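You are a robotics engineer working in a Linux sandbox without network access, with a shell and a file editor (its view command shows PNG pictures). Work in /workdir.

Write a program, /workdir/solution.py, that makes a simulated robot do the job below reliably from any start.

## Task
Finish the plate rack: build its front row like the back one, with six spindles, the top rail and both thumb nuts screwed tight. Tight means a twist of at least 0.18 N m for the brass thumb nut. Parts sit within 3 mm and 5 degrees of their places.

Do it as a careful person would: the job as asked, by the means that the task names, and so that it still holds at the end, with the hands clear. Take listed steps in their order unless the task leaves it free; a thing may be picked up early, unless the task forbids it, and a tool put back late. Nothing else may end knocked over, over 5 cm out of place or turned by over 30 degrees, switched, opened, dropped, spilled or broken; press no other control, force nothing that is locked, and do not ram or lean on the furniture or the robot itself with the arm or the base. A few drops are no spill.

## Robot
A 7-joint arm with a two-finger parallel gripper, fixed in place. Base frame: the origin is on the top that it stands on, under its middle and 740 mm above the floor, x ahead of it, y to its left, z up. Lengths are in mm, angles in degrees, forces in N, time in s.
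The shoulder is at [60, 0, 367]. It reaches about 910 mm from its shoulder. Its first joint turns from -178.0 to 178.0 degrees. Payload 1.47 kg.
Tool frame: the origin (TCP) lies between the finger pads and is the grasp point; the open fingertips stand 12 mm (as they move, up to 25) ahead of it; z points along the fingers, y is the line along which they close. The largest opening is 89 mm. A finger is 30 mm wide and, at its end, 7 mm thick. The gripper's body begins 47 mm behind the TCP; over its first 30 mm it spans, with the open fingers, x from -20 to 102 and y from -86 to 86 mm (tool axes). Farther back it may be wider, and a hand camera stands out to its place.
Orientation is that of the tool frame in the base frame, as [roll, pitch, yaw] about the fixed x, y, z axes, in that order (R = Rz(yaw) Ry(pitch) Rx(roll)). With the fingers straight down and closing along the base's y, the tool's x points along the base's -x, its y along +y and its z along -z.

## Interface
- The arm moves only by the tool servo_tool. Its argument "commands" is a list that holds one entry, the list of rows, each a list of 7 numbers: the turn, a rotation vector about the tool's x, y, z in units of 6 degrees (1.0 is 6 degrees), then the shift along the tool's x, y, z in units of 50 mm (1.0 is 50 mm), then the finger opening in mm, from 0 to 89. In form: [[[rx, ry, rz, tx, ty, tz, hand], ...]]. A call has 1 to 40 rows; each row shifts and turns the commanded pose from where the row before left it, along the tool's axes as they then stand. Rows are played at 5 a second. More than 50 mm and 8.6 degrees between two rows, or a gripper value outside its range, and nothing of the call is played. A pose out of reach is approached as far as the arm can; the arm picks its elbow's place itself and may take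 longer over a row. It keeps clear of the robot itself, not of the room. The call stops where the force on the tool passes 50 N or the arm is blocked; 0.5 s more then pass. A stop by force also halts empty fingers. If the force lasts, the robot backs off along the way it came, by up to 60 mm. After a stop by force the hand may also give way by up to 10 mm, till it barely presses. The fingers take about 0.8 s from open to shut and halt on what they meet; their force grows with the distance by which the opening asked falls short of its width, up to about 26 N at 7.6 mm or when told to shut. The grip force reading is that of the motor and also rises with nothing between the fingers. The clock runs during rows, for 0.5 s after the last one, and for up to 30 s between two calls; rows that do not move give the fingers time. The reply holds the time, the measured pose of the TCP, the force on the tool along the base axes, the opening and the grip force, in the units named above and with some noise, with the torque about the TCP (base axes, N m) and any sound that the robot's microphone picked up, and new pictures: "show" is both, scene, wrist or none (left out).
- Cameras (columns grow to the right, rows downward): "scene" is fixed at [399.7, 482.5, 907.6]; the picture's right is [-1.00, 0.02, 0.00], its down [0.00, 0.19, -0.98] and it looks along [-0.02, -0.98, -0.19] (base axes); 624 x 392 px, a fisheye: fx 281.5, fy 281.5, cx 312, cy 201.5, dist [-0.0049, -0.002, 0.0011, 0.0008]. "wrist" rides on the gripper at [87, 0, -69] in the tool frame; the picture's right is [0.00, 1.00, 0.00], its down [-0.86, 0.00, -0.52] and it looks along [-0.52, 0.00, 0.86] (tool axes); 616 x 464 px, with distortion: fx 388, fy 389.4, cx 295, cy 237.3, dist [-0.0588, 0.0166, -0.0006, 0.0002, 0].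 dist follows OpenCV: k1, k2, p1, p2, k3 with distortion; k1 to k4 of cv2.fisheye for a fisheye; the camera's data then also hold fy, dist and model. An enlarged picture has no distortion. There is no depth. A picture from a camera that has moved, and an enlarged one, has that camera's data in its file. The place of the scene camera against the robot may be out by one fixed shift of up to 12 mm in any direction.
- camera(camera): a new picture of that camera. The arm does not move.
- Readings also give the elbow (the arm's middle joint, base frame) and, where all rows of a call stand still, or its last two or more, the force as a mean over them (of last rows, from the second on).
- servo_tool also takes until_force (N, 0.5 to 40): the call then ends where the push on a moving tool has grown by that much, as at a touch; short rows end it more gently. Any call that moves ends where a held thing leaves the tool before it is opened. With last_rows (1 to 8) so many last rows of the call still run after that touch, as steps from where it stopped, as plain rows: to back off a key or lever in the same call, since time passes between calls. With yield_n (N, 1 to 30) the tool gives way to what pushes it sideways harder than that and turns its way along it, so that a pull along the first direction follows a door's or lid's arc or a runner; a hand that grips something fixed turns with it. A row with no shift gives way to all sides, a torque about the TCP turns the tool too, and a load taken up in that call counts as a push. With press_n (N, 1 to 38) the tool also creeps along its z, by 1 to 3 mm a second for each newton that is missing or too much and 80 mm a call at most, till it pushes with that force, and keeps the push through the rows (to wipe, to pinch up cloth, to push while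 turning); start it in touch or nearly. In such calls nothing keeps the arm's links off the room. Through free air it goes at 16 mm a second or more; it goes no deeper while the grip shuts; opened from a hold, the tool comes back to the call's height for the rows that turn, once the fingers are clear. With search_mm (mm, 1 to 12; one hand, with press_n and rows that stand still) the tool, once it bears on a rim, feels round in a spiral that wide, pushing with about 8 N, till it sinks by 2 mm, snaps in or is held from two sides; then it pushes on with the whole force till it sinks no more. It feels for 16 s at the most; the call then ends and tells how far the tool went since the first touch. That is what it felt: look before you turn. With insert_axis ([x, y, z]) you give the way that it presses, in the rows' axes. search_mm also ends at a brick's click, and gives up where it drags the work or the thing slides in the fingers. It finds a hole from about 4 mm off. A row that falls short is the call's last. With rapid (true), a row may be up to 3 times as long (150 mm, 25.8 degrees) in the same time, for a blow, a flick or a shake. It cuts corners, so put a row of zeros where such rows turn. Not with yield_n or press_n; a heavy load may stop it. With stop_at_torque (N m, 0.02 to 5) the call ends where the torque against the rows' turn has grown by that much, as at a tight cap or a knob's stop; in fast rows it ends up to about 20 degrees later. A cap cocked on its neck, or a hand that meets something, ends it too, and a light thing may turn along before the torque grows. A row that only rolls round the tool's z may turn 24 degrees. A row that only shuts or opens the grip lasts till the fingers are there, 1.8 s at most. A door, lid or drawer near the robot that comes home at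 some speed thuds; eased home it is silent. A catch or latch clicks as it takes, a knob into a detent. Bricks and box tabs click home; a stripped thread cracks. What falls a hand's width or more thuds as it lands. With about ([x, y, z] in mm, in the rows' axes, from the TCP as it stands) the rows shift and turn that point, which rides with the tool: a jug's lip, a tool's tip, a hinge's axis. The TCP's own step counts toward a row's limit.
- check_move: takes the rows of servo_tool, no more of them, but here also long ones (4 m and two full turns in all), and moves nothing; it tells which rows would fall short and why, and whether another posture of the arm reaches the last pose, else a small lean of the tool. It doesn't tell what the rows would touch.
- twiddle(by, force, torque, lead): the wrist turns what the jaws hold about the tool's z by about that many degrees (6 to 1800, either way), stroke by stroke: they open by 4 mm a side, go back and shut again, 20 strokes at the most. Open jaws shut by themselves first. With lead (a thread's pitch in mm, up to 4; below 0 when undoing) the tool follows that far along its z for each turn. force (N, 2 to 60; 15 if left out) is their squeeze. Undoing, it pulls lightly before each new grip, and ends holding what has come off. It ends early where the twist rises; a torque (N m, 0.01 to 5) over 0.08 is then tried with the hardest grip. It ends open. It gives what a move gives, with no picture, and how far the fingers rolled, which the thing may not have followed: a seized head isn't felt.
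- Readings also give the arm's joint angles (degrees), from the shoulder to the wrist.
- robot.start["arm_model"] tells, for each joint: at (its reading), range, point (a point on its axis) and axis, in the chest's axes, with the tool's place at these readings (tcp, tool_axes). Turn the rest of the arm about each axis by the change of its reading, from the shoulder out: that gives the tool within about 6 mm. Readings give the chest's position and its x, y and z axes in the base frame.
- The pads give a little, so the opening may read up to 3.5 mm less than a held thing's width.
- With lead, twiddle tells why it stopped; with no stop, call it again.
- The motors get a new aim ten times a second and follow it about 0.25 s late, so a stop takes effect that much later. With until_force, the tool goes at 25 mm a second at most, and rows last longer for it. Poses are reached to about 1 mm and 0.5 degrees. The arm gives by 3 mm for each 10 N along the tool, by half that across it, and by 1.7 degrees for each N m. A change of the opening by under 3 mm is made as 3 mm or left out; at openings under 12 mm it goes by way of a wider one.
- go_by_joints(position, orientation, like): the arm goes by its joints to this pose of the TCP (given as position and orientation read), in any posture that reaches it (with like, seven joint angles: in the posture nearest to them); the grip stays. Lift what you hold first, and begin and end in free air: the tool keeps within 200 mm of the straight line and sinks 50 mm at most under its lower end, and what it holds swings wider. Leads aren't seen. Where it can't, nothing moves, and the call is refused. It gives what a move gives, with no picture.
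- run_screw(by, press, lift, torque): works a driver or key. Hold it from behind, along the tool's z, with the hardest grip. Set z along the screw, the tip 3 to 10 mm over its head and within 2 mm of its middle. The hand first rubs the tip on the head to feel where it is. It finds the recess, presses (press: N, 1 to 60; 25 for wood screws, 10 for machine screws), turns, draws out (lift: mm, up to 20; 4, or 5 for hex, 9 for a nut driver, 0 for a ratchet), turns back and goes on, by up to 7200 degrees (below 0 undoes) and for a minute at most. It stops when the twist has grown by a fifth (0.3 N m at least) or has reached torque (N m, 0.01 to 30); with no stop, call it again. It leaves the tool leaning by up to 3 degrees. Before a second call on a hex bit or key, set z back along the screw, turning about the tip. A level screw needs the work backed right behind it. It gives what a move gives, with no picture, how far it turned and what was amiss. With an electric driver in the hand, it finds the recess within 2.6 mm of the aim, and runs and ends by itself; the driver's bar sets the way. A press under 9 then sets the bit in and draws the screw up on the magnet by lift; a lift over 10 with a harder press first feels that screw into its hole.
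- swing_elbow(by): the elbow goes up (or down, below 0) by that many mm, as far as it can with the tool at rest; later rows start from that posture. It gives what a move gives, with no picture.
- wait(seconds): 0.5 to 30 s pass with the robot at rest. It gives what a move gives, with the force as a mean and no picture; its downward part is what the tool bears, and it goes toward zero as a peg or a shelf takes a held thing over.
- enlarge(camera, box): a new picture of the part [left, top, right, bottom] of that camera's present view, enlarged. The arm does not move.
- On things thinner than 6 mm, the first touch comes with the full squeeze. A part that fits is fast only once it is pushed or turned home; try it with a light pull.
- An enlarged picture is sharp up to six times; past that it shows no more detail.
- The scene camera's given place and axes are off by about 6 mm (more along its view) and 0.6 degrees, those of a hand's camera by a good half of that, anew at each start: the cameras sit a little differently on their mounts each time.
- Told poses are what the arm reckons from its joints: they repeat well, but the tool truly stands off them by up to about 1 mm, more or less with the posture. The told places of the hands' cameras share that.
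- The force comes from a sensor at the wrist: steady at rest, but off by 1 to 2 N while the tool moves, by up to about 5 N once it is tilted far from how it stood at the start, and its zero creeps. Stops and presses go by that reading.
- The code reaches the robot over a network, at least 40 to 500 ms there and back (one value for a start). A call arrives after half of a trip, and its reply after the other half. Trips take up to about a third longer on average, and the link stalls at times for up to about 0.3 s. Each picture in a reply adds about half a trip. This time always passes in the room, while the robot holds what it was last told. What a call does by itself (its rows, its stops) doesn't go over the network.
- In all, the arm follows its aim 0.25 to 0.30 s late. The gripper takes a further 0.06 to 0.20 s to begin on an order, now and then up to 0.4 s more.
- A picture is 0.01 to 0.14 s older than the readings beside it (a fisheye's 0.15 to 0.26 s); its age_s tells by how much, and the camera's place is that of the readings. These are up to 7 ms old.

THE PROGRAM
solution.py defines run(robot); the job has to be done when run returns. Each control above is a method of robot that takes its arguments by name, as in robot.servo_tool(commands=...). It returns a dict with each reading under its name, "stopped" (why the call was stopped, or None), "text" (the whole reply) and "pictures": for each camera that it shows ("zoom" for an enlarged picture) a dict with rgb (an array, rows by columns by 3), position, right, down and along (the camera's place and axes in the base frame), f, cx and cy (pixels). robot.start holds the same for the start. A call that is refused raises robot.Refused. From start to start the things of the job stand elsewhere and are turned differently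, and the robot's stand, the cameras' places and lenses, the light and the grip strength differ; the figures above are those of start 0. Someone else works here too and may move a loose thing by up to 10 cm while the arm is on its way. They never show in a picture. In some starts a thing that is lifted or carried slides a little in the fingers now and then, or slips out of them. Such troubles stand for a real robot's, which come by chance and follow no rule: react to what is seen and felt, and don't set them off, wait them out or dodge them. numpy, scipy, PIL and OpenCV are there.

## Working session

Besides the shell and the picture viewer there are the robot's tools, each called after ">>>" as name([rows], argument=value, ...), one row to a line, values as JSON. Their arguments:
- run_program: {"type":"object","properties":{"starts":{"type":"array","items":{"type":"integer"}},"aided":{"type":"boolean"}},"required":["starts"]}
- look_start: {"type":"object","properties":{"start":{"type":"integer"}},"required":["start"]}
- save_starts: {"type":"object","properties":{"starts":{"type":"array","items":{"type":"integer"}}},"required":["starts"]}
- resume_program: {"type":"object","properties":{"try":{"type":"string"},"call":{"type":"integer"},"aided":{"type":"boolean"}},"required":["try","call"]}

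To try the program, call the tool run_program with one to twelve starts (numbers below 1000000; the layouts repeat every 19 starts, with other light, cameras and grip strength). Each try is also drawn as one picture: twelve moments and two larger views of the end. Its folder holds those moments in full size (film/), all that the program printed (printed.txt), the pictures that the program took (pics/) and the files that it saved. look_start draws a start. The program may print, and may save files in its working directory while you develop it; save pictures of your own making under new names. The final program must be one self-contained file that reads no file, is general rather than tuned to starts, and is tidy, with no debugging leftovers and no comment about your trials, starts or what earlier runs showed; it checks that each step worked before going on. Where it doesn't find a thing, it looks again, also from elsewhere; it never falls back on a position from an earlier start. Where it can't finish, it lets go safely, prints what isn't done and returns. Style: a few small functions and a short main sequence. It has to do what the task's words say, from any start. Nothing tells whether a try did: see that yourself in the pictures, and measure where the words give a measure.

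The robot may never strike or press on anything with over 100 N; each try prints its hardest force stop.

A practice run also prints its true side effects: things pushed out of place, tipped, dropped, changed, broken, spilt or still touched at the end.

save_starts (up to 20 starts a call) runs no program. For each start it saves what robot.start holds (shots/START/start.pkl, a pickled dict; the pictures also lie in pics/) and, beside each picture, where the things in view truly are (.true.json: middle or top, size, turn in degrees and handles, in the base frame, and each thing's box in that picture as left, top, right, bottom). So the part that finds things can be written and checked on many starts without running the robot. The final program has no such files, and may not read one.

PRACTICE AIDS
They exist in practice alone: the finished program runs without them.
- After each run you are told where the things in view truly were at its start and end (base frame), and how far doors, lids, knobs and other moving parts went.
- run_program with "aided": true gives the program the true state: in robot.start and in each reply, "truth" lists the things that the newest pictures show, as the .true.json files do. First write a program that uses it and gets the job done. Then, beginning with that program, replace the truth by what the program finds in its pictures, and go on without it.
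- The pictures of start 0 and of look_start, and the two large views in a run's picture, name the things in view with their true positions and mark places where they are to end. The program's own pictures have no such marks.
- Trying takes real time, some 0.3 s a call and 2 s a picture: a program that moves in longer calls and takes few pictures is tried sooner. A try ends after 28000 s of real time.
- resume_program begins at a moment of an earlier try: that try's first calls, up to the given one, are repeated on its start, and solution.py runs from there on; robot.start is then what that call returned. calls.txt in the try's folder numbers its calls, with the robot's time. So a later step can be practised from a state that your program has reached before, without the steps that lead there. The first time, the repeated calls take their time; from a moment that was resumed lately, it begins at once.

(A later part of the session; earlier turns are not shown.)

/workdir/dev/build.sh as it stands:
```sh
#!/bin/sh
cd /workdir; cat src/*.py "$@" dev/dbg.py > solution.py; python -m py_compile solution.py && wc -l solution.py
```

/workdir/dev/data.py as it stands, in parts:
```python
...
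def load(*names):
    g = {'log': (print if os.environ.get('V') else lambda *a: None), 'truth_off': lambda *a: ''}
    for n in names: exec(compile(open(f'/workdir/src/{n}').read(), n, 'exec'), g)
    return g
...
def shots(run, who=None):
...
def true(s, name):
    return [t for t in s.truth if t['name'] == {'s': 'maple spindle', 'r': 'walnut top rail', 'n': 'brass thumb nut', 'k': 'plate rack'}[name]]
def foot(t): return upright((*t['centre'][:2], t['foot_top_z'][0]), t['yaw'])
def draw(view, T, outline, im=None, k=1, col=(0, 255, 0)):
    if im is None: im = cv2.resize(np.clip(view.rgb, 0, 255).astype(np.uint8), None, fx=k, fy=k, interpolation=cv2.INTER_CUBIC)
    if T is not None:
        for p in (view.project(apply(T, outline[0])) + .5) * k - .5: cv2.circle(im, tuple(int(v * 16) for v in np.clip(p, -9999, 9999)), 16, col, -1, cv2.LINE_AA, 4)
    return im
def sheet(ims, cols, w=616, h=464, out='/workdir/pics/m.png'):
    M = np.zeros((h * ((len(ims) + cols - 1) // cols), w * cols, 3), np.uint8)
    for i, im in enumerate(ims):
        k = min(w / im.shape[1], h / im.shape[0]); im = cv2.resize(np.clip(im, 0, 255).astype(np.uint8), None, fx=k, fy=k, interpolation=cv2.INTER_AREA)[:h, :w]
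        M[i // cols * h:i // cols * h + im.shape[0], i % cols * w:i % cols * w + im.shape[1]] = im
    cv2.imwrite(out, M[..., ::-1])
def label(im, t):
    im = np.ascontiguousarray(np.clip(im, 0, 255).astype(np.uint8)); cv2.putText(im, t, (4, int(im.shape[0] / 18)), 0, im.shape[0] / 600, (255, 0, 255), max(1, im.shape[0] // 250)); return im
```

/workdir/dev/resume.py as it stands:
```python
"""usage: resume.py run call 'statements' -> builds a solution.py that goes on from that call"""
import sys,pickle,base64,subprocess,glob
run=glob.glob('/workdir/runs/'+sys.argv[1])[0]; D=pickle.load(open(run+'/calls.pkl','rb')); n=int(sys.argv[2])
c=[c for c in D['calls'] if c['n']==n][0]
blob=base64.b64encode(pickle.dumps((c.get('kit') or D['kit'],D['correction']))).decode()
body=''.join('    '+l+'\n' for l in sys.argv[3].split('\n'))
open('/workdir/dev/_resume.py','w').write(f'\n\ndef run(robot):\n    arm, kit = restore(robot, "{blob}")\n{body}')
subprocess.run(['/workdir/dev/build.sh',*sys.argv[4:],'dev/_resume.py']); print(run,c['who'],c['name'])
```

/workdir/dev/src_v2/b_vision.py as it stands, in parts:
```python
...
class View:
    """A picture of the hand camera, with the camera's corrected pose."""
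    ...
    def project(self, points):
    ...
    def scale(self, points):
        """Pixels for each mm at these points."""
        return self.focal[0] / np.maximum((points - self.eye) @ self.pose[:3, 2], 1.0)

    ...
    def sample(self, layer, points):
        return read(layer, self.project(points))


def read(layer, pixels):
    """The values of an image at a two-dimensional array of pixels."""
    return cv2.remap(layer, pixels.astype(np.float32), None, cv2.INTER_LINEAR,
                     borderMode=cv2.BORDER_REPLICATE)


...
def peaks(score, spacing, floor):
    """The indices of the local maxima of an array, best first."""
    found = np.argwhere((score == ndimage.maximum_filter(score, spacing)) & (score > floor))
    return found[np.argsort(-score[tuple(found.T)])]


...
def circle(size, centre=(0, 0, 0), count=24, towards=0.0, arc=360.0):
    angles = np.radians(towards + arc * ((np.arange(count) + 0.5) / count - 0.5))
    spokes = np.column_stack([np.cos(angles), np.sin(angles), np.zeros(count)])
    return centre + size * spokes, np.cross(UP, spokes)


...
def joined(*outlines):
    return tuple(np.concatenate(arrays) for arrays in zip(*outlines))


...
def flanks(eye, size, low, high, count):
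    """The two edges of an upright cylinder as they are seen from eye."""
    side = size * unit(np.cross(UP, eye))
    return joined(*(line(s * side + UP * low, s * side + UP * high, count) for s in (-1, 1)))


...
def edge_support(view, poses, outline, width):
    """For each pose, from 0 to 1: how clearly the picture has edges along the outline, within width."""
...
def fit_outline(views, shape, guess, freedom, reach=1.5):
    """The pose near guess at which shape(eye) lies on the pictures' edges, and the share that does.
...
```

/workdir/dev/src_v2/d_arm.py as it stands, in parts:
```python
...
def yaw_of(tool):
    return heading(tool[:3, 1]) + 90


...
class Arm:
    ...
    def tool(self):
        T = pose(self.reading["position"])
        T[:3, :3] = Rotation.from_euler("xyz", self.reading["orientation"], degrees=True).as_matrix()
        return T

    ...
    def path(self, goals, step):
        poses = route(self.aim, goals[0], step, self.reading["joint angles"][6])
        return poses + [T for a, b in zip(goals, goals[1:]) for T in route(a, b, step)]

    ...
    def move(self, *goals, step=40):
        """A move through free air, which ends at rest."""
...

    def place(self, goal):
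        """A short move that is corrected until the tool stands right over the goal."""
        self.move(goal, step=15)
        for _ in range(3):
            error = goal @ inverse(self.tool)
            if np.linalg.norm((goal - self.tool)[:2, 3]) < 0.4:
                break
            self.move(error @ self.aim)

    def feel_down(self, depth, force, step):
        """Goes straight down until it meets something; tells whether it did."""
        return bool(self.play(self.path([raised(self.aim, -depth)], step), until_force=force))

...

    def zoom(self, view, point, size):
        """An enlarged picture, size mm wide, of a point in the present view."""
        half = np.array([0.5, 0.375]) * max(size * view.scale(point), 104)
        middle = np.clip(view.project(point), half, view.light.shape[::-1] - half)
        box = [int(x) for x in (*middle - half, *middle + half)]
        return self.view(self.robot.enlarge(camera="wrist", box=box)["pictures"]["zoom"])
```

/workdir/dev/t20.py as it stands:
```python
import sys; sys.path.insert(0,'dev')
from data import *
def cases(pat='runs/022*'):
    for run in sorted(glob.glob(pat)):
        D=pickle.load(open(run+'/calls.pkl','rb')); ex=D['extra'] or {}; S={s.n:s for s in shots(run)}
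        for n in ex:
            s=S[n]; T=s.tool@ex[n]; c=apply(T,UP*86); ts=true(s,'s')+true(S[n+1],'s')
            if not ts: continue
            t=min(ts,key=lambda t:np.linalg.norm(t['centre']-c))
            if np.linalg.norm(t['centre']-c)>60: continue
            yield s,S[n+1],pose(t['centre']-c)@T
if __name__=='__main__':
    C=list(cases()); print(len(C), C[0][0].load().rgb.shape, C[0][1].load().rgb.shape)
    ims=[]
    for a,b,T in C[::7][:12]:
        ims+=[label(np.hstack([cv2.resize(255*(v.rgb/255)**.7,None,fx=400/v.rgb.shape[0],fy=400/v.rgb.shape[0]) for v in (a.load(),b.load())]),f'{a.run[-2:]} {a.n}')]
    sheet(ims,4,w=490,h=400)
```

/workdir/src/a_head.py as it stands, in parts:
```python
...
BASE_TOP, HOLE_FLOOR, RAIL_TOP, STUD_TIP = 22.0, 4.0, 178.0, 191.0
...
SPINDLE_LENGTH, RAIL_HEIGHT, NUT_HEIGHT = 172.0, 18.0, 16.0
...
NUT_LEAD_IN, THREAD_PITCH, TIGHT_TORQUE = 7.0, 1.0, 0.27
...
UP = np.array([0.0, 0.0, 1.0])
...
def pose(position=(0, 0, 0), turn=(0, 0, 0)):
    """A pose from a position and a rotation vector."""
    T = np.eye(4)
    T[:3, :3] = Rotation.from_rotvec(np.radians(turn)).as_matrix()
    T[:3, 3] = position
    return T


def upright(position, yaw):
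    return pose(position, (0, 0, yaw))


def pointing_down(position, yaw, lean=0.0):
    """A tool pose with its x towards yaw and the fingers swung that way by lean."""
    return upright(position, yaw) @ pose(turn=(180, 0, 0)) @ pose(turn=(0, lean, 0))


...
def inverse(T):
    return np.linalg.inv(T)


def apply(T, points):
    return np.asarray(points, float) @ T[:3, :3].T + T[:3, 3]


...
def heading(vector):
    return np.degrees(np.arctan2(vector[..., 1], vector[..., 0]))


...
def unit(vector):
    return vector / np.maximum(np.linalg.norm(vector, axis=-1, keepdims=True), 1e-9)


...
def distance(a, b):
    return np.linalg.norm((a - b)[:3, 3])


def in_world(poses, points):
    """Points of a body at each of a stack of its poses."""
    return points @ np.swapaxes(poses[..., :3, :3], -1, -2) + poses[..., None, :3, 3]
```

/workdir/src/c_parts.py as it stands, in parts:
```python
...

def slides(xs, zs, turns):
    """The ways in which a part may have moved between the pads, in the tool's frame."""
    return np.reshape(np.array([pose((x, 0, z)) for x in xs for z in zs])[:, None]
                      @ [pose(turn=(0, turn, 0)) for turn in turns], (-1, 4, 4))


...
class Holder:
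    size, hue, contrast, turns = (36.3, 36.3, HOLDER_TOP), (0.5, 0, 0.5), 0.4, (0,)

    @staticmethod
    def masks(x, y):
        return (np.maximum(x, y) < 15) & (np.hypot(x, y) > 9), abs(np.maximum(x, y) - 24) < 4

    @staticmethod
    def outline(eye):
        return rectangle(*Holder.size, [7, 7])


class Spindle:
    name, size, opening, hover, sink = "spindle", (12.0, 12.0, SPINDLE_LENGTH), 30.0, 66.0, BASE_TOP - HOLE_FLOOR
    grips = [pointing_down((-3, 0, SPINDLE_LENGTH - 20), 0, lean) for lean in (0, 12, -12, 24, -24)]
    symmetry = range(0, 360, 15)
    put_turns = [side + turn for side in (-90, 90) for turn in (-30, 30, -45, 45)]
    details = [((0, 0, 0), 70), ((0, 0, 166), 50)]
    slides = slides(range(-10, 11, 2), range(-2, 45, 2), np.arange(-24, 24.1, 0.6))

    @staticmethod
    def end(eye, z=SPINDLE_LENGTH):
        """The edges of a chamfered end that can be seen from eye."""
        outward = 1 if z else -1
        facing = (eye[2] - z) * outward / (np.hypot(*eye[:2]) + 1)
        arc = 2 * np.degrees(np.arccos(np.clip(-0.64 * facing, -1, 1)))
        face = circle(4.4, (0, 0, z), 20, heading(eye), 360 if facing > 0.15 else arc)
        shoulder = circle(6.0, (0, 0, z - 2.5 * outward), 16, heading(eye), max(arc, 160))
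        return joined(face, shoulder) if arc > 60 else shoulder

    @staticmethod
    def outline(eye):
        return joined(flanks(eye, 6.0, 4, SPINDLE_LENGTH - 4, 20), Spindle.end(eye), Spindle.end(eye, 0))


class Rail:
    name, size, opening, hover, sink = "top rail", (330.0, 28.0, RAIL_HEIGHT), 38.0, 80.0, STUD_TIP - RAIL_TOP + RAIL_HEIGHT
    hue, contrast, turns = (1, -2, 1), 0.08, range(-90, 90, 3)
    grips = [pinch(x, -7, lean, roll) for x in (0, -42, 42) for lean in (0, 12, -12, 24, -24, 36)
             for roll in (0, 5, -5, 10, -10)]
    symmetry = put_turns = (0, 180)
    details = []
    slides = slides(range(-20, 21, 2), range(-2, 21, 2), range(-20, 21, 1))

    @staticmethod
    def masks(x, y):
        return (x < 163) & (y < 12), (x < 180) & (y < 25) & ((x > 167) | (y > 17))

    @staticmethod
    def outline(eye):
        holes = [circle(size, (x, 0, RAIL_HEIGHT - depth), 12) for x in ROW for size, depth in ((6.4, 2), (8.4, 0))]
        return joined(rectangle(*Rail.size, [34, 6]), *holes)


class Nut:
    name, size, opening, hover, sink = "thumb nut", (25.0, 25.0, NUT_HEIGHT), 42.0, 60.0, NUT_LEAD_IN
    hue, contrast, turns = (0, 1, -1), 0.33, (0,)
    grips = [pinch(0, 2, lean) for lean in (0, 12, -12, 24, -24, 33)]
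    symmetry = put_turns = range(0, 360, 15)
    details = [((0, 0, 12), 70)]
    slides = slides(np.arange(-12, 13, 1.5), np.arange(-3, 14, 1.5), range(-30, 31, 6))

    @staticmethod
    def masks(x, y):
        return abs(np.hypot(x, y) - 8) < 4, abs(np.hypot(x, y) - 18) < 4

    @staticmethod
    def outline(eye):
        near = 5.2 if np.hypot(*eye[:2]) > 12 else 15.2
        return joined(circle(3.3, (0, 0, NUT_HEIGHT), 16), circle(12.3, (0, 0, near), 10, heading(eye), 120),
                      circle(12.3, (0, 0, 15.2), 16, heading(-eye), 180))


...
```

View /workdir/pics/m.png

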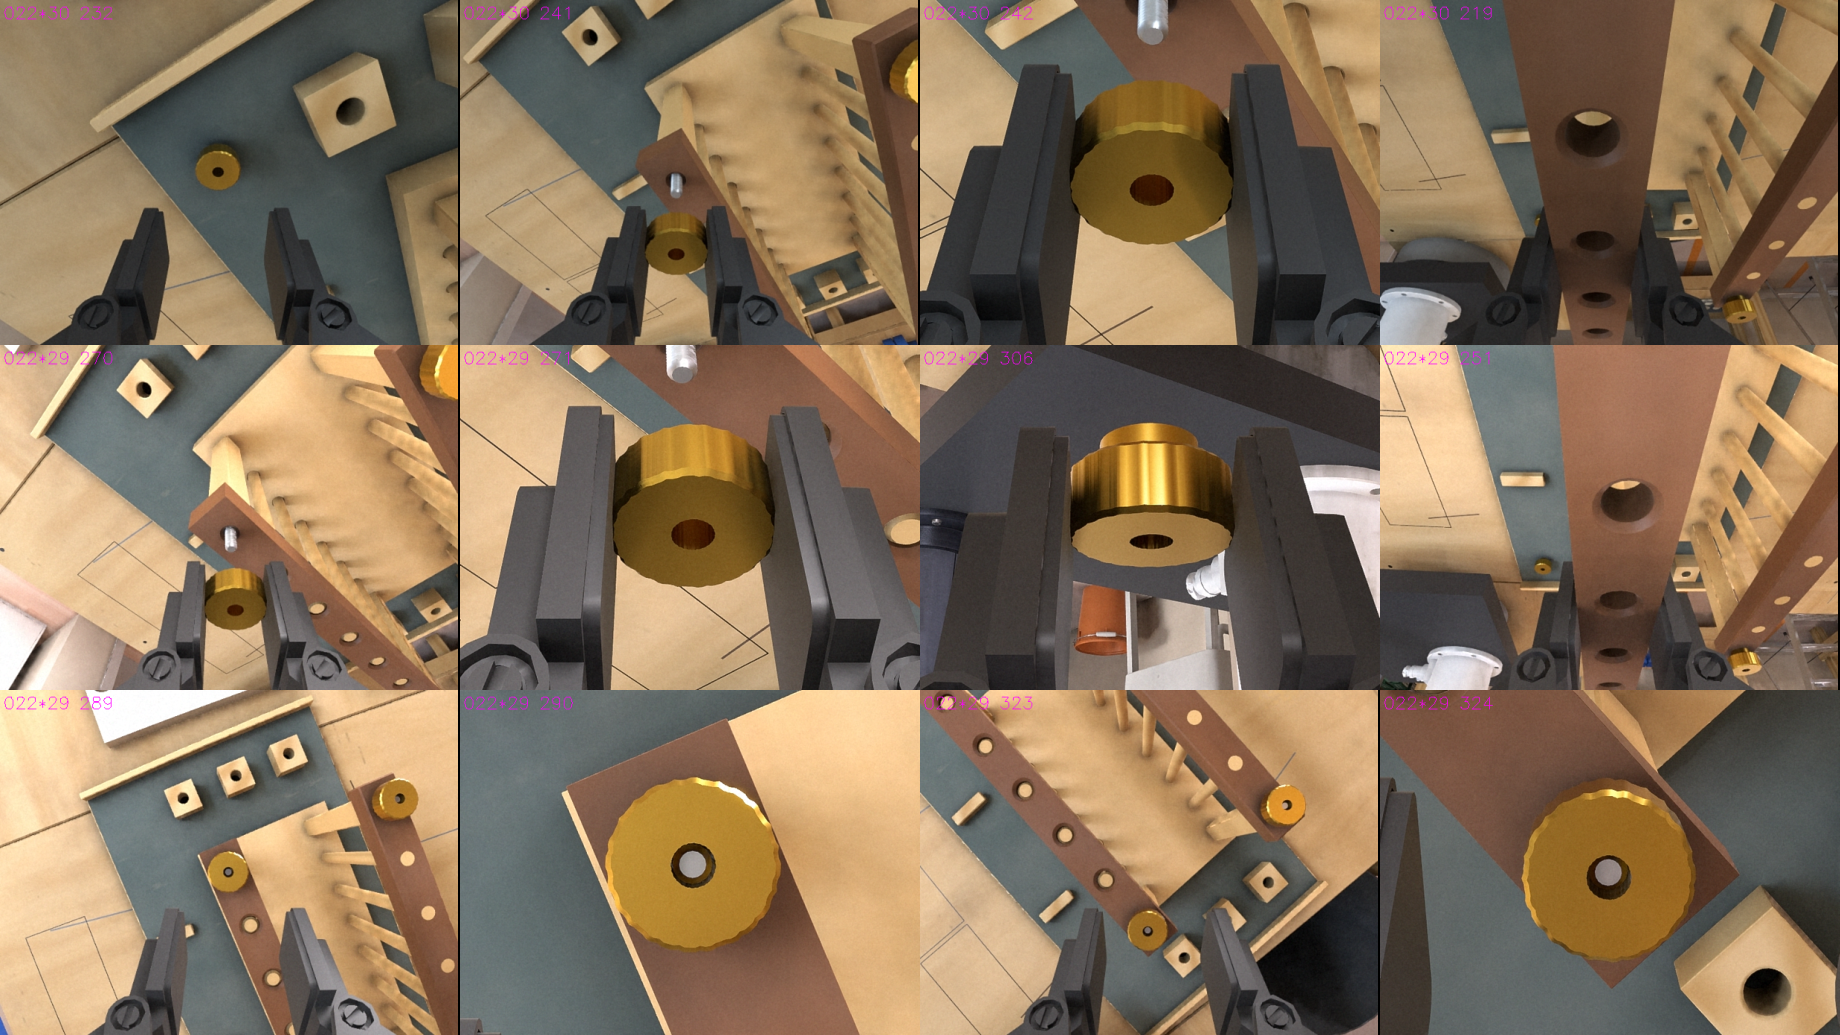

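```bash
cd /workdir && python dev/resume.py '022*30' 246 '
base = arm.tool.copy(); base[:2, 3] = (575.8, -313.2); base[2, 3] = 237
for opts in (dict(until_force=6), dict(until_force=6, yield_n=1.5), dict(press_n=4, yield_n=1.0)):
    for d in ((0, 0), (1.2, 0), (-1.2, 0), (0, 1.2), (0, -1.2), (2.2, 0), (0, 2.2), (-2.2, 0), (0, -2.2)):
        arm.place(pose((*d, 0)) @ base); p0 = arm.tool[:3, 3]
        if "press_n" in opts:
            st = arm.play([arm.aim] * 14, **opts)
        else:
            st = arm.play(arm.path([raised(arm.aim, -15)], 1.3), **opts)
        arm.aim = arm.tool
        log(list(opts), p0 - base[:3, 3], arm.tool[:3, 3] - base[:3, 3], arm.reading["ft_force"], (st or "")[:40])
        arm.move(raised(arm.aim, 237.5 - arm.aim[2, 3]), step=5)
arm.look(); log(odd_things(), [t for t in STATE["truth"] if t["name"] == "plate rack"])'
```

```text
1182 solution.py
/workdir/runs/022_start30 ['play', 'move', 'place', 'lower_into', 'seat', 'put_on_top', 'fit_nut'] servo_tool
```

>>> resume_program(try="022_start30", call=246, aided=true)

```text
start 30: the program ran to its end; ended at 553 s after 131 calls; force stops 0; side effects: plate nut1 is still touched; picture: runs/023_start30/film.png
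truly, at the start (base frame, mm): plate rack middle [427.0, -369.0, 111.0], turned 178.0 degrees; maple spindle middle [664.0, -275.0, 100.0], turned -178.0 degrees; maple spindle middle [667.0, -345.0, 100.0], turned -178.0 degrees; maple spindle middle [669.0, -415.0, 100.0], turned -178.0 degrees; maple spindle middle [184.0, -291.0, 100.0], turned -178.0 degrees; maple spindle middle [187.0, -361.0, 100.0], turned -178.0 degrees; maple spindle middle [189.0, -431.0, 100.0], turned -178.0 degrees; walnut top rail middle [422.0, -203.0, 33.0], turned -178.0 degrees; brass thumb nut middle [662.0, -200.0, 22.0], turned -178.0 degrees; brass thumb nut middle [182.0, -216.0, 22.0], turned -178.0 degrees
truly, at the end (base frame, mm): plate rack middle [426.0, -366.0, 111.0], turned 179.0 degrees; maple spindle middle [532.0, -308.0, 104.0], turned 165.0 degrees; maple spindle middle [490.0, -308.0, 104.0], turned 119.0 degrees; maple spindle middle [448.0, -307.0, 104.0], turned 165.0 degrees; maple spindle middle [364.0, -306.0, 104.0], turned -150.0 degrees; maple spindle middle [406.0, -306.0, 104.0], turned -151.0 degrees; maple spindle middle [322.0, -305.0, 104.0], turned -169.0 degrees; walnut top rail middle [426.0, -307.0, 183.0], turned 179.0 degrees; brass thumb nut middle [576.0, -315.0, 215.0], turned 178.0 degrees; plate rack kit board middle [426.0, -323.0, 19.0], turned -178.0 degrees; cup hinge middle [785.0, -570.0, 22.0], turned 175.0 degrees; cup hinge middle [783.0, -620.0, 22.0], turned -178.0 degrees; cup hinge middle [858.0, -567.0, 22.0], turned 178.0 degrees
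end 129 552.4
```

```bash
cd /workdir && cat runs/023*/log.txt | cut -c1-220
```

```text
[2 349s] ['until_force'] [ 0.1  0.  -0.2] [ -0.1  -0.2 -10.6] [0.1, 0.1, 0.0] stopped in row 11: the force on the tool
[8 358s] ['until_force'] [0.6 0.5 0. ] [ 0.4  0.6 -4.1] [-0.5, 0.5, 0.3] stopped in row 8: the force on the tool 
[12 364s] ['until_force'] [-1.3 -0.2  0.5] [-1.   0.7 -5.8] [-0.4, 1.7, -0.8] stopped in row 8: the force on the tool 
[18 374s] ['until_force'] [0.1 1.5 0.5] [ -0.8   1.3 -10.6] [-0.1, 0.1, 0.0] stopped in row 12: the force on the tool
[24 384s] ['until_force'] [ 0.1 -1.7 -0.1] [ 0.5 -2.  -3.7] [-0.2, 0.3, 0.8] stopped in row 8: the force on the tool 
[30 392s] ['until_force'] [1.7 0.2 0.6] [ 2.3 -0.3 -3.7] [0.1, 0.2, 0.5] stopped in row 9: the force on the tool 
[36 401s] ['until_force'] [ 0.3  2.5 -0.2] [-0.2  2.2 -5.3] [-0.3, 0.3, 0.2] stopped in row 9: the force on the tool 
[42 410s] ['until_force'] [-1.9 -0.7 -0.3] [-1.7 -0.7 -3.7] [0.1, 0.1, 0.7] stopped in row 8: the force on the tool 
[48 419s] ['until_force'] [-0.3 -2.  -0.1] [-0.3 -2.3 -3.8] [-0.1, 0.4, 0.8] stopped in row 8: the force on the tool 
[51 424s] ['until_force', 'yield_n'] [ 0.1  0.  -0.5] [ 0.9  0.  -4. ] [0.1, 0.3, 0.7] stopped in row 8: the force on the tool 
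[54 429s] ['until_force', 'yield_n'] [ 1.   0.1 -0.6] [ 1.3 -0.4 -3.8] [0.2, -0.1, 0.6] stopped in row 8: the force on the tool 
[57 433s] ['until_force', 'yield_n'] [-1.1  0.1 -0.6] [-0.6 -0.2 -4.2] [-0.2, 0.5, 0.8] stopped in row 8: the force on the tool 
[63 442s] ['until_force', 'yield_n'] [-0.6  0.4  0.2] [-0.5  1.7 -5.3] [-0.2, 0.5, 0.5] stopped in row 9: the force on the tool 
[69 451s] ['until_force', 'yield_n'] [ 0.5 -1.6  0.2] [ 0.6 -1.9 -3.9] [0.1, 0.1, 0.6] stopped in row 8: the force on the tool 
[72 456s] ['until_force', 'yield_n'] [ 2.3  0.2 -0.5] [ 2.5 -0.3 -4.2] [0.1, 0.5, 0.9] stopped in row 8: the force on the tool 
[78 465s] ['until_force', 'yield_n'] [ 0.3  1.6 -0.1] [-0.1  1.8 -5.6] [-0.2, 0.6, 0.0] stopped in row 9: the force on the tool 
[84 473s] ['until_force', 'yield_n'] [-1.7  0.2  0.2] [-1.5  0.5 -4.4] [0.7, 0.4, 0.1] stopped in row 6: the force on the tool 
[87 478s] ['until_force', 'yield_n'] [-0.2 -2.   0.3] [ 0.2 -2.9 -4.3] [0.3, 0.4, 0.5] stopped in row 7: the force on the tool 
[93 488s] ['press_n', 'yield_n'] [0.6 0.1 0.2] [ 1.  -0.2 -4.5] [0.3, 0.5, 4.2] 
[99 498s] ['press_n', 'yield_n'] [ 1.2  0.1 -0.3] [ 1.6 -0.2 -4.4] [0.0, 0.9, 4.2] 
[102 504s] ['press_n', 'yield_n'] [-1.1 -0.2 -0.2] [-0.8 -0.2 -4.5] [0.8, 0.2, 2.9] 
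[108 514s] ['press_n', 'yield_n'] [-0.7  1.2 -0.5] [ -1.    2.2 -11.1] [1.8, 1.1, 2.4] 
[111 521s] ['press_n', 'yield_n'] [-0.2 -1.1 -0.4] [-0.5 -1.  -4.3] [1.1, 0.5, 2.9] 
[114 527s] ['press_n', 'yield_n'] [ 2.1 -0.3  0.5] [ 2.6 -0.4 -4.3] [0.3, -0.2, 3.4] 
[120 537s] ['press_n', 'yield_n'] [-0.6  2.3  0. ] [-2.3  3.4 -8.6] [0.4, 0.6, -0.9] 
[123 543s] ['press_n', 'yield_n'] [-2.3  0.   1. ] [-2.1 -0.1 -4.5] [0.2, 0.5, 3.8] 
[127 551s] ['press_n', 'yield_n'] [ 0.3 -2.4 -0.4] [ 0.5 -2.7 -4.4] [0.2, -0.4, 3.9] 
[129 552s] [('rail', [2.0, -61.0, 168.0], 1, 0), ('nut', [-148.0, -58.0, 200.0], 0, 1)] [{'name': 'plate rack', 'centre': [426.0, -366.0, 111.0], 'size': [340.0, 170.0, 194.0], 'yaw': 179.0, 'tilt': 0, 'foot_top_z': [14.
```

```bash
cd /workdir && cat > dev/t23.py <<'E'
import sys; sys.path.insert(0,'dev')
from data import *
out=[];ims=[]
for run in sorted(glob.glob('runs/02[12]*')):
    D=pickle.load(open(run+'/calls.pkl','rb')); K={c['n']:c['kit'] for c in D['calls']}
    for s in shots(run):
        if 'take' in s.who and 'fit_spindle' in s.who:
            v=s.load(); t=min(true(s,'s'),key=lambda t:np.linalg.norm(apply(inverse(s.tool),t['centre']+UP*20)-(0,0,130))); T=foot(t)
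            P=min(K[s.n]['holders'],key=lambda h:distance(h,T)).copy(); P[2,3]=K[s.n]['rack'][2,3]; P=upright(P[:3,3],yaw_of(s.tool))
            F,sh=fit_outline([v],Spindle.outline,P,(2,2,.3,.2,.2,.1),2.0)
            out.append((*(inverse(P)@T)[:2,3],*apply(inverse(P),T[:3,3])[:2]-apply(inverse(P),F[:3,3])[:2],sh))
            ims.append((abs(out[-1][2]),draw(v,F,Spindle.outline(apply(inverse(F),v.eye)),k=4),v.project(apply(F,UP*172))*4))
out=np.array(out); print(len(out),np.percentile(out,[0,10,50,90,100],axis=0))
ims.sort(key=lambda a:-a[0]); sheet([im[int(c[1])-150:int(c[1])+100,int(c[0])-100:int(c[0])+100] for _,im,c in ims[:8]],8,w=240,h=300)
for run in sorted(glob.glob('runs/022*')):
    S=shots(run); D=pickle.load(open(run+'/calls.pkl','rb')); K={c['n']:c['kit'] for c in D['calls']}
    for s in S:
        if 'measure_held' in s.who and 'fit_nut' in s.who and s.cam=='zoom' and true(s,'n'):
            v=s.load(); t=min(true(s,'n'),key=lambda t:np.linalg.norm(t['centre']-s.tool[:3,3])); T=upright(np.array(t['centre'])-UP*8,yaw_of(s.tool))
            r=[]
            for shape in (lambda e:circle(3.3,(0,0,16),16),lambda e:circle(12.3,(0,0,5.2),10,heading(e),120),lambda e:circle(12.3,(0,0,15.2),16,heading(-e),180),Nut.outline):
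                F0,_=fit_outline([v],Nut.outline,T,(2,2,2,.3,.3,.1),2)
                F,sh=fit_outline([v],shape,F0,(2,2,.01,.01,.01,.01),.7); r.append((inverse(F0)@F)[0,3])
            print(run[-2:],s.n,(inverse(T)@F0)[:3,3],np.array(r))
E
rm -f pics/m.png; python dev/t23.py
```

```text
29 [[-1.48 -1.46 -0.62 -1.11  0.26]
 [-0.98 -0.22 -0.28 -0.22  0.57]
 [-0.09  0.2   0.56  0.06  0.62]
 [ 0.92  0.82  1.29  0.57  0.75]
 [ 1.27  1.2   2.38  0.8   0.84]]
29 271 [ 0.86 -0.26  1.3 ] [ 0.23 -0.   -0.22  0.03]
29 306 [ 0.03 -0.17  0.79] [ 0.69 -0.12 -1.13  0.03]
30 242 [ 1.07 -0.11  2.11] [ 0.18  0.03 -0.49  0.12]
30 250 [ 1.48 -0.26  1.91] [ 0.12  0.05 -0.34  0.05]
30 258 [ 0.88 -0.53  1.93] [ 0.13  0.02 -0.32  0.03]
30 266 [ 0.56 -0.3   2.  ] [ 0.12  0.01 -0.29  0.01]
30 273 [ 0.51 -0.66  2.29] [ 0.09  0.05 -0.21  0.01]
30 279 [0.64 0.05 1.68] [ 0.09  0.02 -0.2  -0.01]
30 287 [ 0.71 -0.38  2.37] [ 0.07  0.07 -0.21  0.  ]
30 293 [ 0.37 -0.63  1.71] [ 0.03  0.03 -0.15 -0.02]
```

View /workdir/pics/m.png

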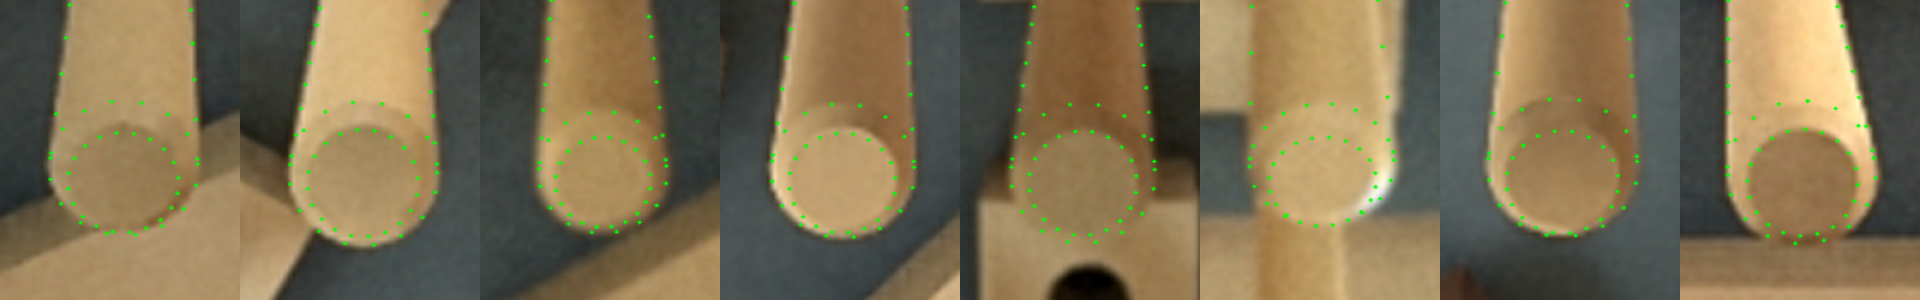

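```bash
cd /workdir && python - <<'E'
p='src/c_parts.py'; s=open(p).read()
old=s[s.index("class Spindle:"):s.index("    @staticmethod\n    def end(")]
new='''class Spindle:
    name, size, opening, hover, sink = "spindle", (12.0, 12.0, SPINDLE_LENGTH), 30.0, 66.0, BASE_TOP - HOLE_FLOOR
    grips = [pointing_down((-3, 0, SPINDLE_LENGTH - 19 + max(lean, 0) / 4), 0, lean) for lean in (0, 12, -12, 24, -24)]
    symmetry = range(0, 360, 15)
    put_turns = [side + turn for side in (-90, 90) for turn in (-30, 30, -45, 45)]

    @staticmethod
    def socket(eye):
        return circle(6.2, UP * (Spindle.sink - 0.5), 32)

'''
s=s.replace(old,new)
s=s.replace('''    details = []
''','').replace('''    details = [((0, 0, 12), 70)]
''','')
s=s.replace("circle(12.3, (0, 0, near)","circle(12.4, (0, 0, near)").replace("circle(12.3, (0, 0, 15.2)","circle(12.5, (0, 0, 15.2)")
s=s.replace('''    @staticmethod
    def outline(eye):
        near = 5.2''','''    @staticmethod
    def socket(eye):
        return joined(circle(2.1, UP * NUT_LEAD_IN, 16), flanks(eye, 2.9, -4, NUT_LEAD_IN - 1.5, 8))

    @staticmethod
    def outline(eye):
        near = 5.2''')
s+='''# ---------------------------------------------------------------- finding a spindle in the fingers

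def swung(spindle, angles):
    """Poses of a spindle that has swung about its top."""
    top = pose(UP * SPINDLE_LENGTH)
    return spindle @ top @ [pose(turn=(0, angle, 0)) for angle in angles] @ inverse(top)


def end_support(view, poses, z):
    """For each pose: how well it shows a spindle's end at z, with plain maple leading up to it."""
    side = in_world(poses, UP * abs(z - np.arange(3.5, 20))[:, None])
    colours = view.sample(view.tint, side + 6 * unit(view.eye - side))
    warmth = np.clip(np.min(colours[..., 0] - colours[..., 2], 1) / 0.3, 0, 1)
    plain = 1 / (1 + (np.max(abs(np.diff(colours[..., 0])), 1) / 0.25) ** 2)
    eye = apply(inverse(poses[len(poses) // 2]), view.eye)
    return edge_support(view, poses, Spindle.end(eye, z), 0.45) * warmth * plain


def follow_top(view, spindle):
    """The spindle, slid along itself to where the picture shows its top."""
    moves = slides(range(-6, 7, 2), -np.arange(-4, 46, 0.4), [0])
    support = np.max([end_support(view, spindle @ moves @ inverse(spindle) @ T, SPINDLE_LENGTH)
                      for T in swung(spindle, (0, -10, 10, -20, 20))], 0)
    support *= (1 - abs(moves[:, 0, 3]) / 30) * np.where(np.linalg.norm(moves[:, :3, 3], axis=1) < 2.5, 1.3, 1)
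    return spindle @ moves[np.argmax(support)]


def follow_tip(views, spindle):
    """The spindle, swung to where the last picture shows its tip, and how well that fits."""
    poses, view = swung(spindle, np.arange(-35, 35, 0.15)), views[-1]
    eye = apply(inverse(spindle), view.eye)
    before, beyond = (edge_support(view, poses, flanks(eye, 6, *span, 6), 0.8) for span in ((3, 30), (-30, -6)))
    support = end_support(view, poses, 0) * (before - beyond / 2)
    fits = [(*fit_outline(views, Spindle.outline, poses[k], IN_HAND, 1.2), support[k])
            for k, in peaks(support, 15, 0)[:4]]
    return max(fits, key=lambda fit: fit[1] + fit[2], default=(spindle, 0.0))[:2]


'''
s=s.replace("def slides(xs","IN_HAND = (1.5, 1, 1.5, 0.4, 1, 0.2)\n\n\ndef slides(xs")
open(p,'w').write(s)

p='src/d_arm.py'; s=open(p).read()
old=s[s.index("    def zoom("):]
s=s.replace(old,'''    def zoom(self, point, size):
        """An enlarged picture, size mm wide, of a point that is in view."""
        lens = View(self.robot.start["pictures"]["wrist"], self.tool @ self.mount, self.correction)
        half = np.array([0.5, 0.375]) * np.clip(size * lens.scale(point), 104, 500)
        middle = np.clip(lens.project(point), half, lens.light.shape[::-1] - half)
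        box = [int(x) for x in (*middle - half, *middle + half)]
        return self.view(self.robot.enlarge(camera="wrist", box=box)["pictures"]["zoom"])


''')
old=s[s.index("    def place("):s.index("    def feel_down")]
s=s.replace(old,'''    def place(self, goal, point=(0, 0, 0)):
        """A short move that is corrected until a point of the tool stands right over its goal."""
        self.move(goal, step=15)
        for _ in range(4):
            error = apply(goal, point) - apply(self.tool, point)
            if np.hypot(*error[:2]) < 0.4:
                break
            self.move(pose(error) @ self.aim)

''')
open(p,'w').write(s)
E
cat > dev/t21.py <<'E'
import sys; sys.path.insert(0,'dev')
from t20 import *
out=[];ims=[]; rng=np.random.default_rng(0)
for a,b,T in cases():
    va,vb=a.load(),b.load(); t0=time.time()
    H=inverse(a.tool)@T; top=apply(H,UP*172); slide=max(0,min(top[2]+19,40))
    still=follow_top(va,T); false=distance(still,T)
    guess=swung(T@pose((rng.uniform(-3,3),0,slide)),[-np.degrees(np.arcsin(H[0,2]))*np.sign(-H[0,0])*0+rng.uniform(-10,10)])[0]
    P=follow_top(va,guess)
    row=(va.project(apply(P,UP*172))-va.project(apply(T,UP*172)))/va.scale(apply(T,UP*172))
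    F,sh=follow_tip([va,vb],P)
    e=(apply(inverse(a.tool),apply(F,[(0,0,0),(0,0,172)]))-apply(inverse(a.tool),apply(T,[(0,0,0),(0,0,172)]))).ravel()
    out.append((false,row[1],time.time()-t0,sh,*e))
    if false>3 or abs(row[1])>2.5 or (abs(e).max()>4 and sh>0.55):
        print(a.run[-2:],a.n,round(false,1),row,round(sh,2),e)
        ims.append(label(np.vstack([draw(v,F,Spindle.outline(apply(inverse(F),v.eye)))[:,180:420] for v in (vb,va)]),f'{a.run[-2:]} {a.n}'))
out=np.array(out); print(np.percentile(out,[5,25,50,75,95],axis=0),(out[:,3]>0.6).mean())
if ims: sheet(ims[:16],8,w=200,h=770)
E
rm -f pics/m.png; python dev/t21.py
```

```text
26 72 5.6 [-0.05 -4.79] 0.61 [ 2.82  0.45  8.58 -2.97 -0.37  9.54]
26 75 6.8 [ 0.13 22.93] 0.49 [  5.2   -0.04 -23.81  -3.21  -0.43 -22.36]
26 78 0.8 [ -0.01 -18.1 ] 0.4 [-4.42  0.16 16.68 10.67 -0.33 15.14]
26 81 2.0 [ 0.03 -4.77] 0.71 [-2.23  0.19  3.68  3.75 -0.28  2.91]
26 106 2.4 [-0.01  3.54] 0.6 [ 1.91  0.4  -2.88  0.12  0.77 -3.67]
26 109 0.4 [-0.01  2.91] 0.77 [ 0.23  0.71 -0.68 -0.63  0.86 -1.06]
28 79 5.6 [-0.   -2.79] 0.71 [0.24 0.28 1.11 0.73 0.31 1.27]
28 82 7.2 [ 0.06 -5.1 ] 0.64 [-1.91 -0.74  5.86 -1.73 -0.65  5.92]
28 85 5.6 [ 0.08 -4.31] 0.69 [-0.81 -0.16  4.43 -1.26 -0.18  4.28]
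28 108 2.3 [-0.12  5.47] 0.69 [ 3.58  0.55 -4.18 -0.    0.58 -5.36]
28 111 2.2 [0.09 0.71] 0.75 [-0.79  0.33  2.84 -4.52 -0.03  1.62]
28 114 1.2 [ 0.02 -6.62] 0.68 [-1.81 -0.74  4.35  2.15 -0.63  5.75]
28 138 6.4 [-0.09 -6.78] 0.62 [-0.27  0.21  3.46  7.19  0.58  2.02]
28 141 0.0 [ 0.   -5.14] 0.42 [-35.59   0.8    6.74   4.6   -0.35   2.9 ]
28 144 2.0 [ 0.17 -5.71] 0.44 [-25.02   0.76  12.44  -1.73   0.42   9.05]
28 147 1.6 [-0.02 -4.54] 0.63 [-0.33  0.67  3.48  3.31  0.82  2.74]
28 169 6.8 [ 0.03 -5.69] 0.7 [ 0.01  0.57  6.09  1.75 -0.18  5.68]
28 178 0.0 [ 0.16 -7.32] 0.58 [-2.04  0.44 13.04 -3.05 -0.32 13.29]
28 201 4.8 [-0.03 -0.82] 0.74 [ 0.56  0.45 -0.52  0.49 -0.14 -0.5 ]
28 204 2.0 [ 0.08 -5.25] 0.67 [-0.15  0.75  6.3   2.04  0.13  5.7 ]
28 207 2.4 [ 0.1  -4.65] 0.37 [-15.73  -0.85  11.46  -1.17  -0.53   8.01]
28 210 1.6 [ 0.04 -4.96] 0.65 [-0.22  0.92  5.39  2.19  0.35  4.72]
29 51 3.4 [-0.04 -0.21] 0.53 [ 0.22 -0.17  0.05 -0.09 -0.5  -0.08]
29 75 2.3 [-0.42  0.39] 0.7 [-0.96  0.2   2.83 -5.67  0.34  2.79]
29 78 1.2 [-0.61 -6.39] 0.61 [-2.94  0.81  9.58 -3.2   0.56  9.57]
29 115 14.0 [ 0.45 -0.79] 0.79 [ 3.09  0.53 -4.67  4.59  0.17 -3.99]
29 118 1.2 [-0.35  0.76] 0.72 [-1.99  0.44  3.85 -4.83  1.14  2.6 ]
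29 124 1.2 [0.41 3.81] 0.42 [ 3.71  0.42 -4.66  2.17 -0.17 -5.34]
29 148 6.8 [-0.64 -8.45] 0.61 [ 3.44  0.44 13.09 -2.18  0.89 13.95]
29 151 0.8 [-0.39 -5.51] 0.45 [-58.82   0.37   6.06  -0.35   0.22   8.1 ]
29 154 2.2 [-0.64 -6.4 ] 0.42 [-3.28  0.95 13.   -3.31  1.14 13.01]
29 157 1.6 [-0.57 -6.27] 0.69 [-2.34  0.16  9.78 -0.52 -0.01  9.54]
29 213 5.4 [-0.06 -4.9 ] 0.41 [-47.63  -0.04   5.44   3.4    0.45   3.42]
29 219 1.6 [-0.11 -3.96] 0.6 [-1.43 -0.17  3.78  1.38 -0.28  3.27]
30 41 7.6 [ 0.15 -3.79] 0.64 [ 1.56  0.94  7.36 -3.4   0.75  6.49]
30 44 9.0 [-0.12  1.22] 0.5 [ 9.85  0.32 -2.73  2.98  0.74 -3.9 ]
30 50 2.4 [ 0.15 -4.87] 0.59 [-3.37  0.51  6.69 -1.57  0.52  7.04]
30 106 6.0 [ 0.13 -5.26] 0.54 [-1.39  0.48  6.54  0.05  0.44  6.54]
30 109 0.8 [ 0.12 -3.85] 0.55 [-1.31  0.39  5.26 -1.58  0.27  5.26]
30 160 2.0 [ 0.17 -4.18] 0.48 [-13.11  -1.19  10.83  -2.09   0.69   7.61]
30 189 0.8 [ 0.01 -3.22] 0.67 [-1.09  0.39  2.86  0.98  0.41  2.87]
30 198 1.6 [ 0.04 -4.87] 0.64 [-1.22 -0.02  4.58  1.3  -0.2   4.58]
[[  0.    -6.54   0.16   0.4  -39.71  -0.74  -3.73  -3.37  -0.52  -3.96]
 [  0.4   -4.57   0.16   0.54  -1.84  -0.07  -0.69  -1.46  -0.21  -1.13]
 [  1.6   -0.47   0.17   0.67   0.01   0.35   0.7    0.02   0.16   0.38]
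 [  2.2    0.56   0.17   0.73   0.93   0.56   5.91   1.55   0.46   3.77]
 [  6.8    2.44   0.18   0.8    3.47   0.82  12.1    4.18   0.84   9.56]] 0.6818181818181818
```

```bash
cd /workdir && python - <<'E'
p='src/c_parts.py'; s=open(p).read()
old=s[s.index("    side = in_world(poses, UP * abs(z"):s.index("    warmth =")]
s=s.replace(old,'''    eye = apply(inverse(poses[len(poses) // 2]), view.eye)
    side = 6 * unit(eye * (1, 1, 0)) + UP * abs(z - np.arange(4.0, 20))[:, None]
    colours = view.sample(view.tint, in_world(poses, side))
''').replace('''    eye = apply(inverse(poses[len(poses) // 2]), view.eye)
    return edge_support(view, poses, Spindle.end''','''    return edge_support(view, poses, Spindle.end''')
open(p,'w').write(s)
E
rm -f pics/m.png; python dev/t21.py
```

```text
26 106 0.4 [-0.01  3.28] 0.6 [ 1.75  0.41 -2.64 -0.17  0.75 -3.48]
28 108 2.3 [0.13 0.62] 0.73 [-0.55  0.5   2.75 -4.17  0.19  1.56]
28 111 2.3 [0.08 1.16] 0.76 [-0.55  0.33  2.43 -4.02 -0.03  1.29]
28 138 0.4 [-0.09 -6.78] 0.62 [-0.27  0.21  3.46  7.19  0.58  2.02]
28 207 2.4 [ 0.09 -3.69] 0.41 [-16.35  -0.93   9.72  -2.04  -0.46   6.31]
29 54 6.6 [0.01 0.78] 0.55 [-0.1  -0.31 -0.65 -0.39 -0.53 -0.77]
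29 115 2.0 [0.42 1.21] 0.8 [ 2.84  0.53 -4.3   4.12  0.3  -3.72]
30 41 2.0 [-0.03  3.15] 0.71 [ 1.    0.94 -1.4  -0.85  0.75 -1.74]
30 160 2.0 [ 0.17 -4.18] 0.48 [-13.11  -1.19  10.83  -2.09   0.69   7.61]
[[  0.    -1.48   0.16   0.41 -37.89  -0.66  -3.43  -3.47  -0.54  -3.42]
 [  0.4   -0.05   0.17   0.6   -0.33  -0.13  -1.4   -0.87  -0.22  -1.63]
 [  1.2    0.51   0.17   0.72   0.5    0.3   -0.62   0.08   0.13  -0.71]
 [  2.01   1.03   0.17   0.76   1.1    0.53   0.57   1.24   0.38   0.07]
 [  2.33   1.77   0.18   0.82   2.43   0.82   6.71   3.86   0.81   2.78]] 0.75
```

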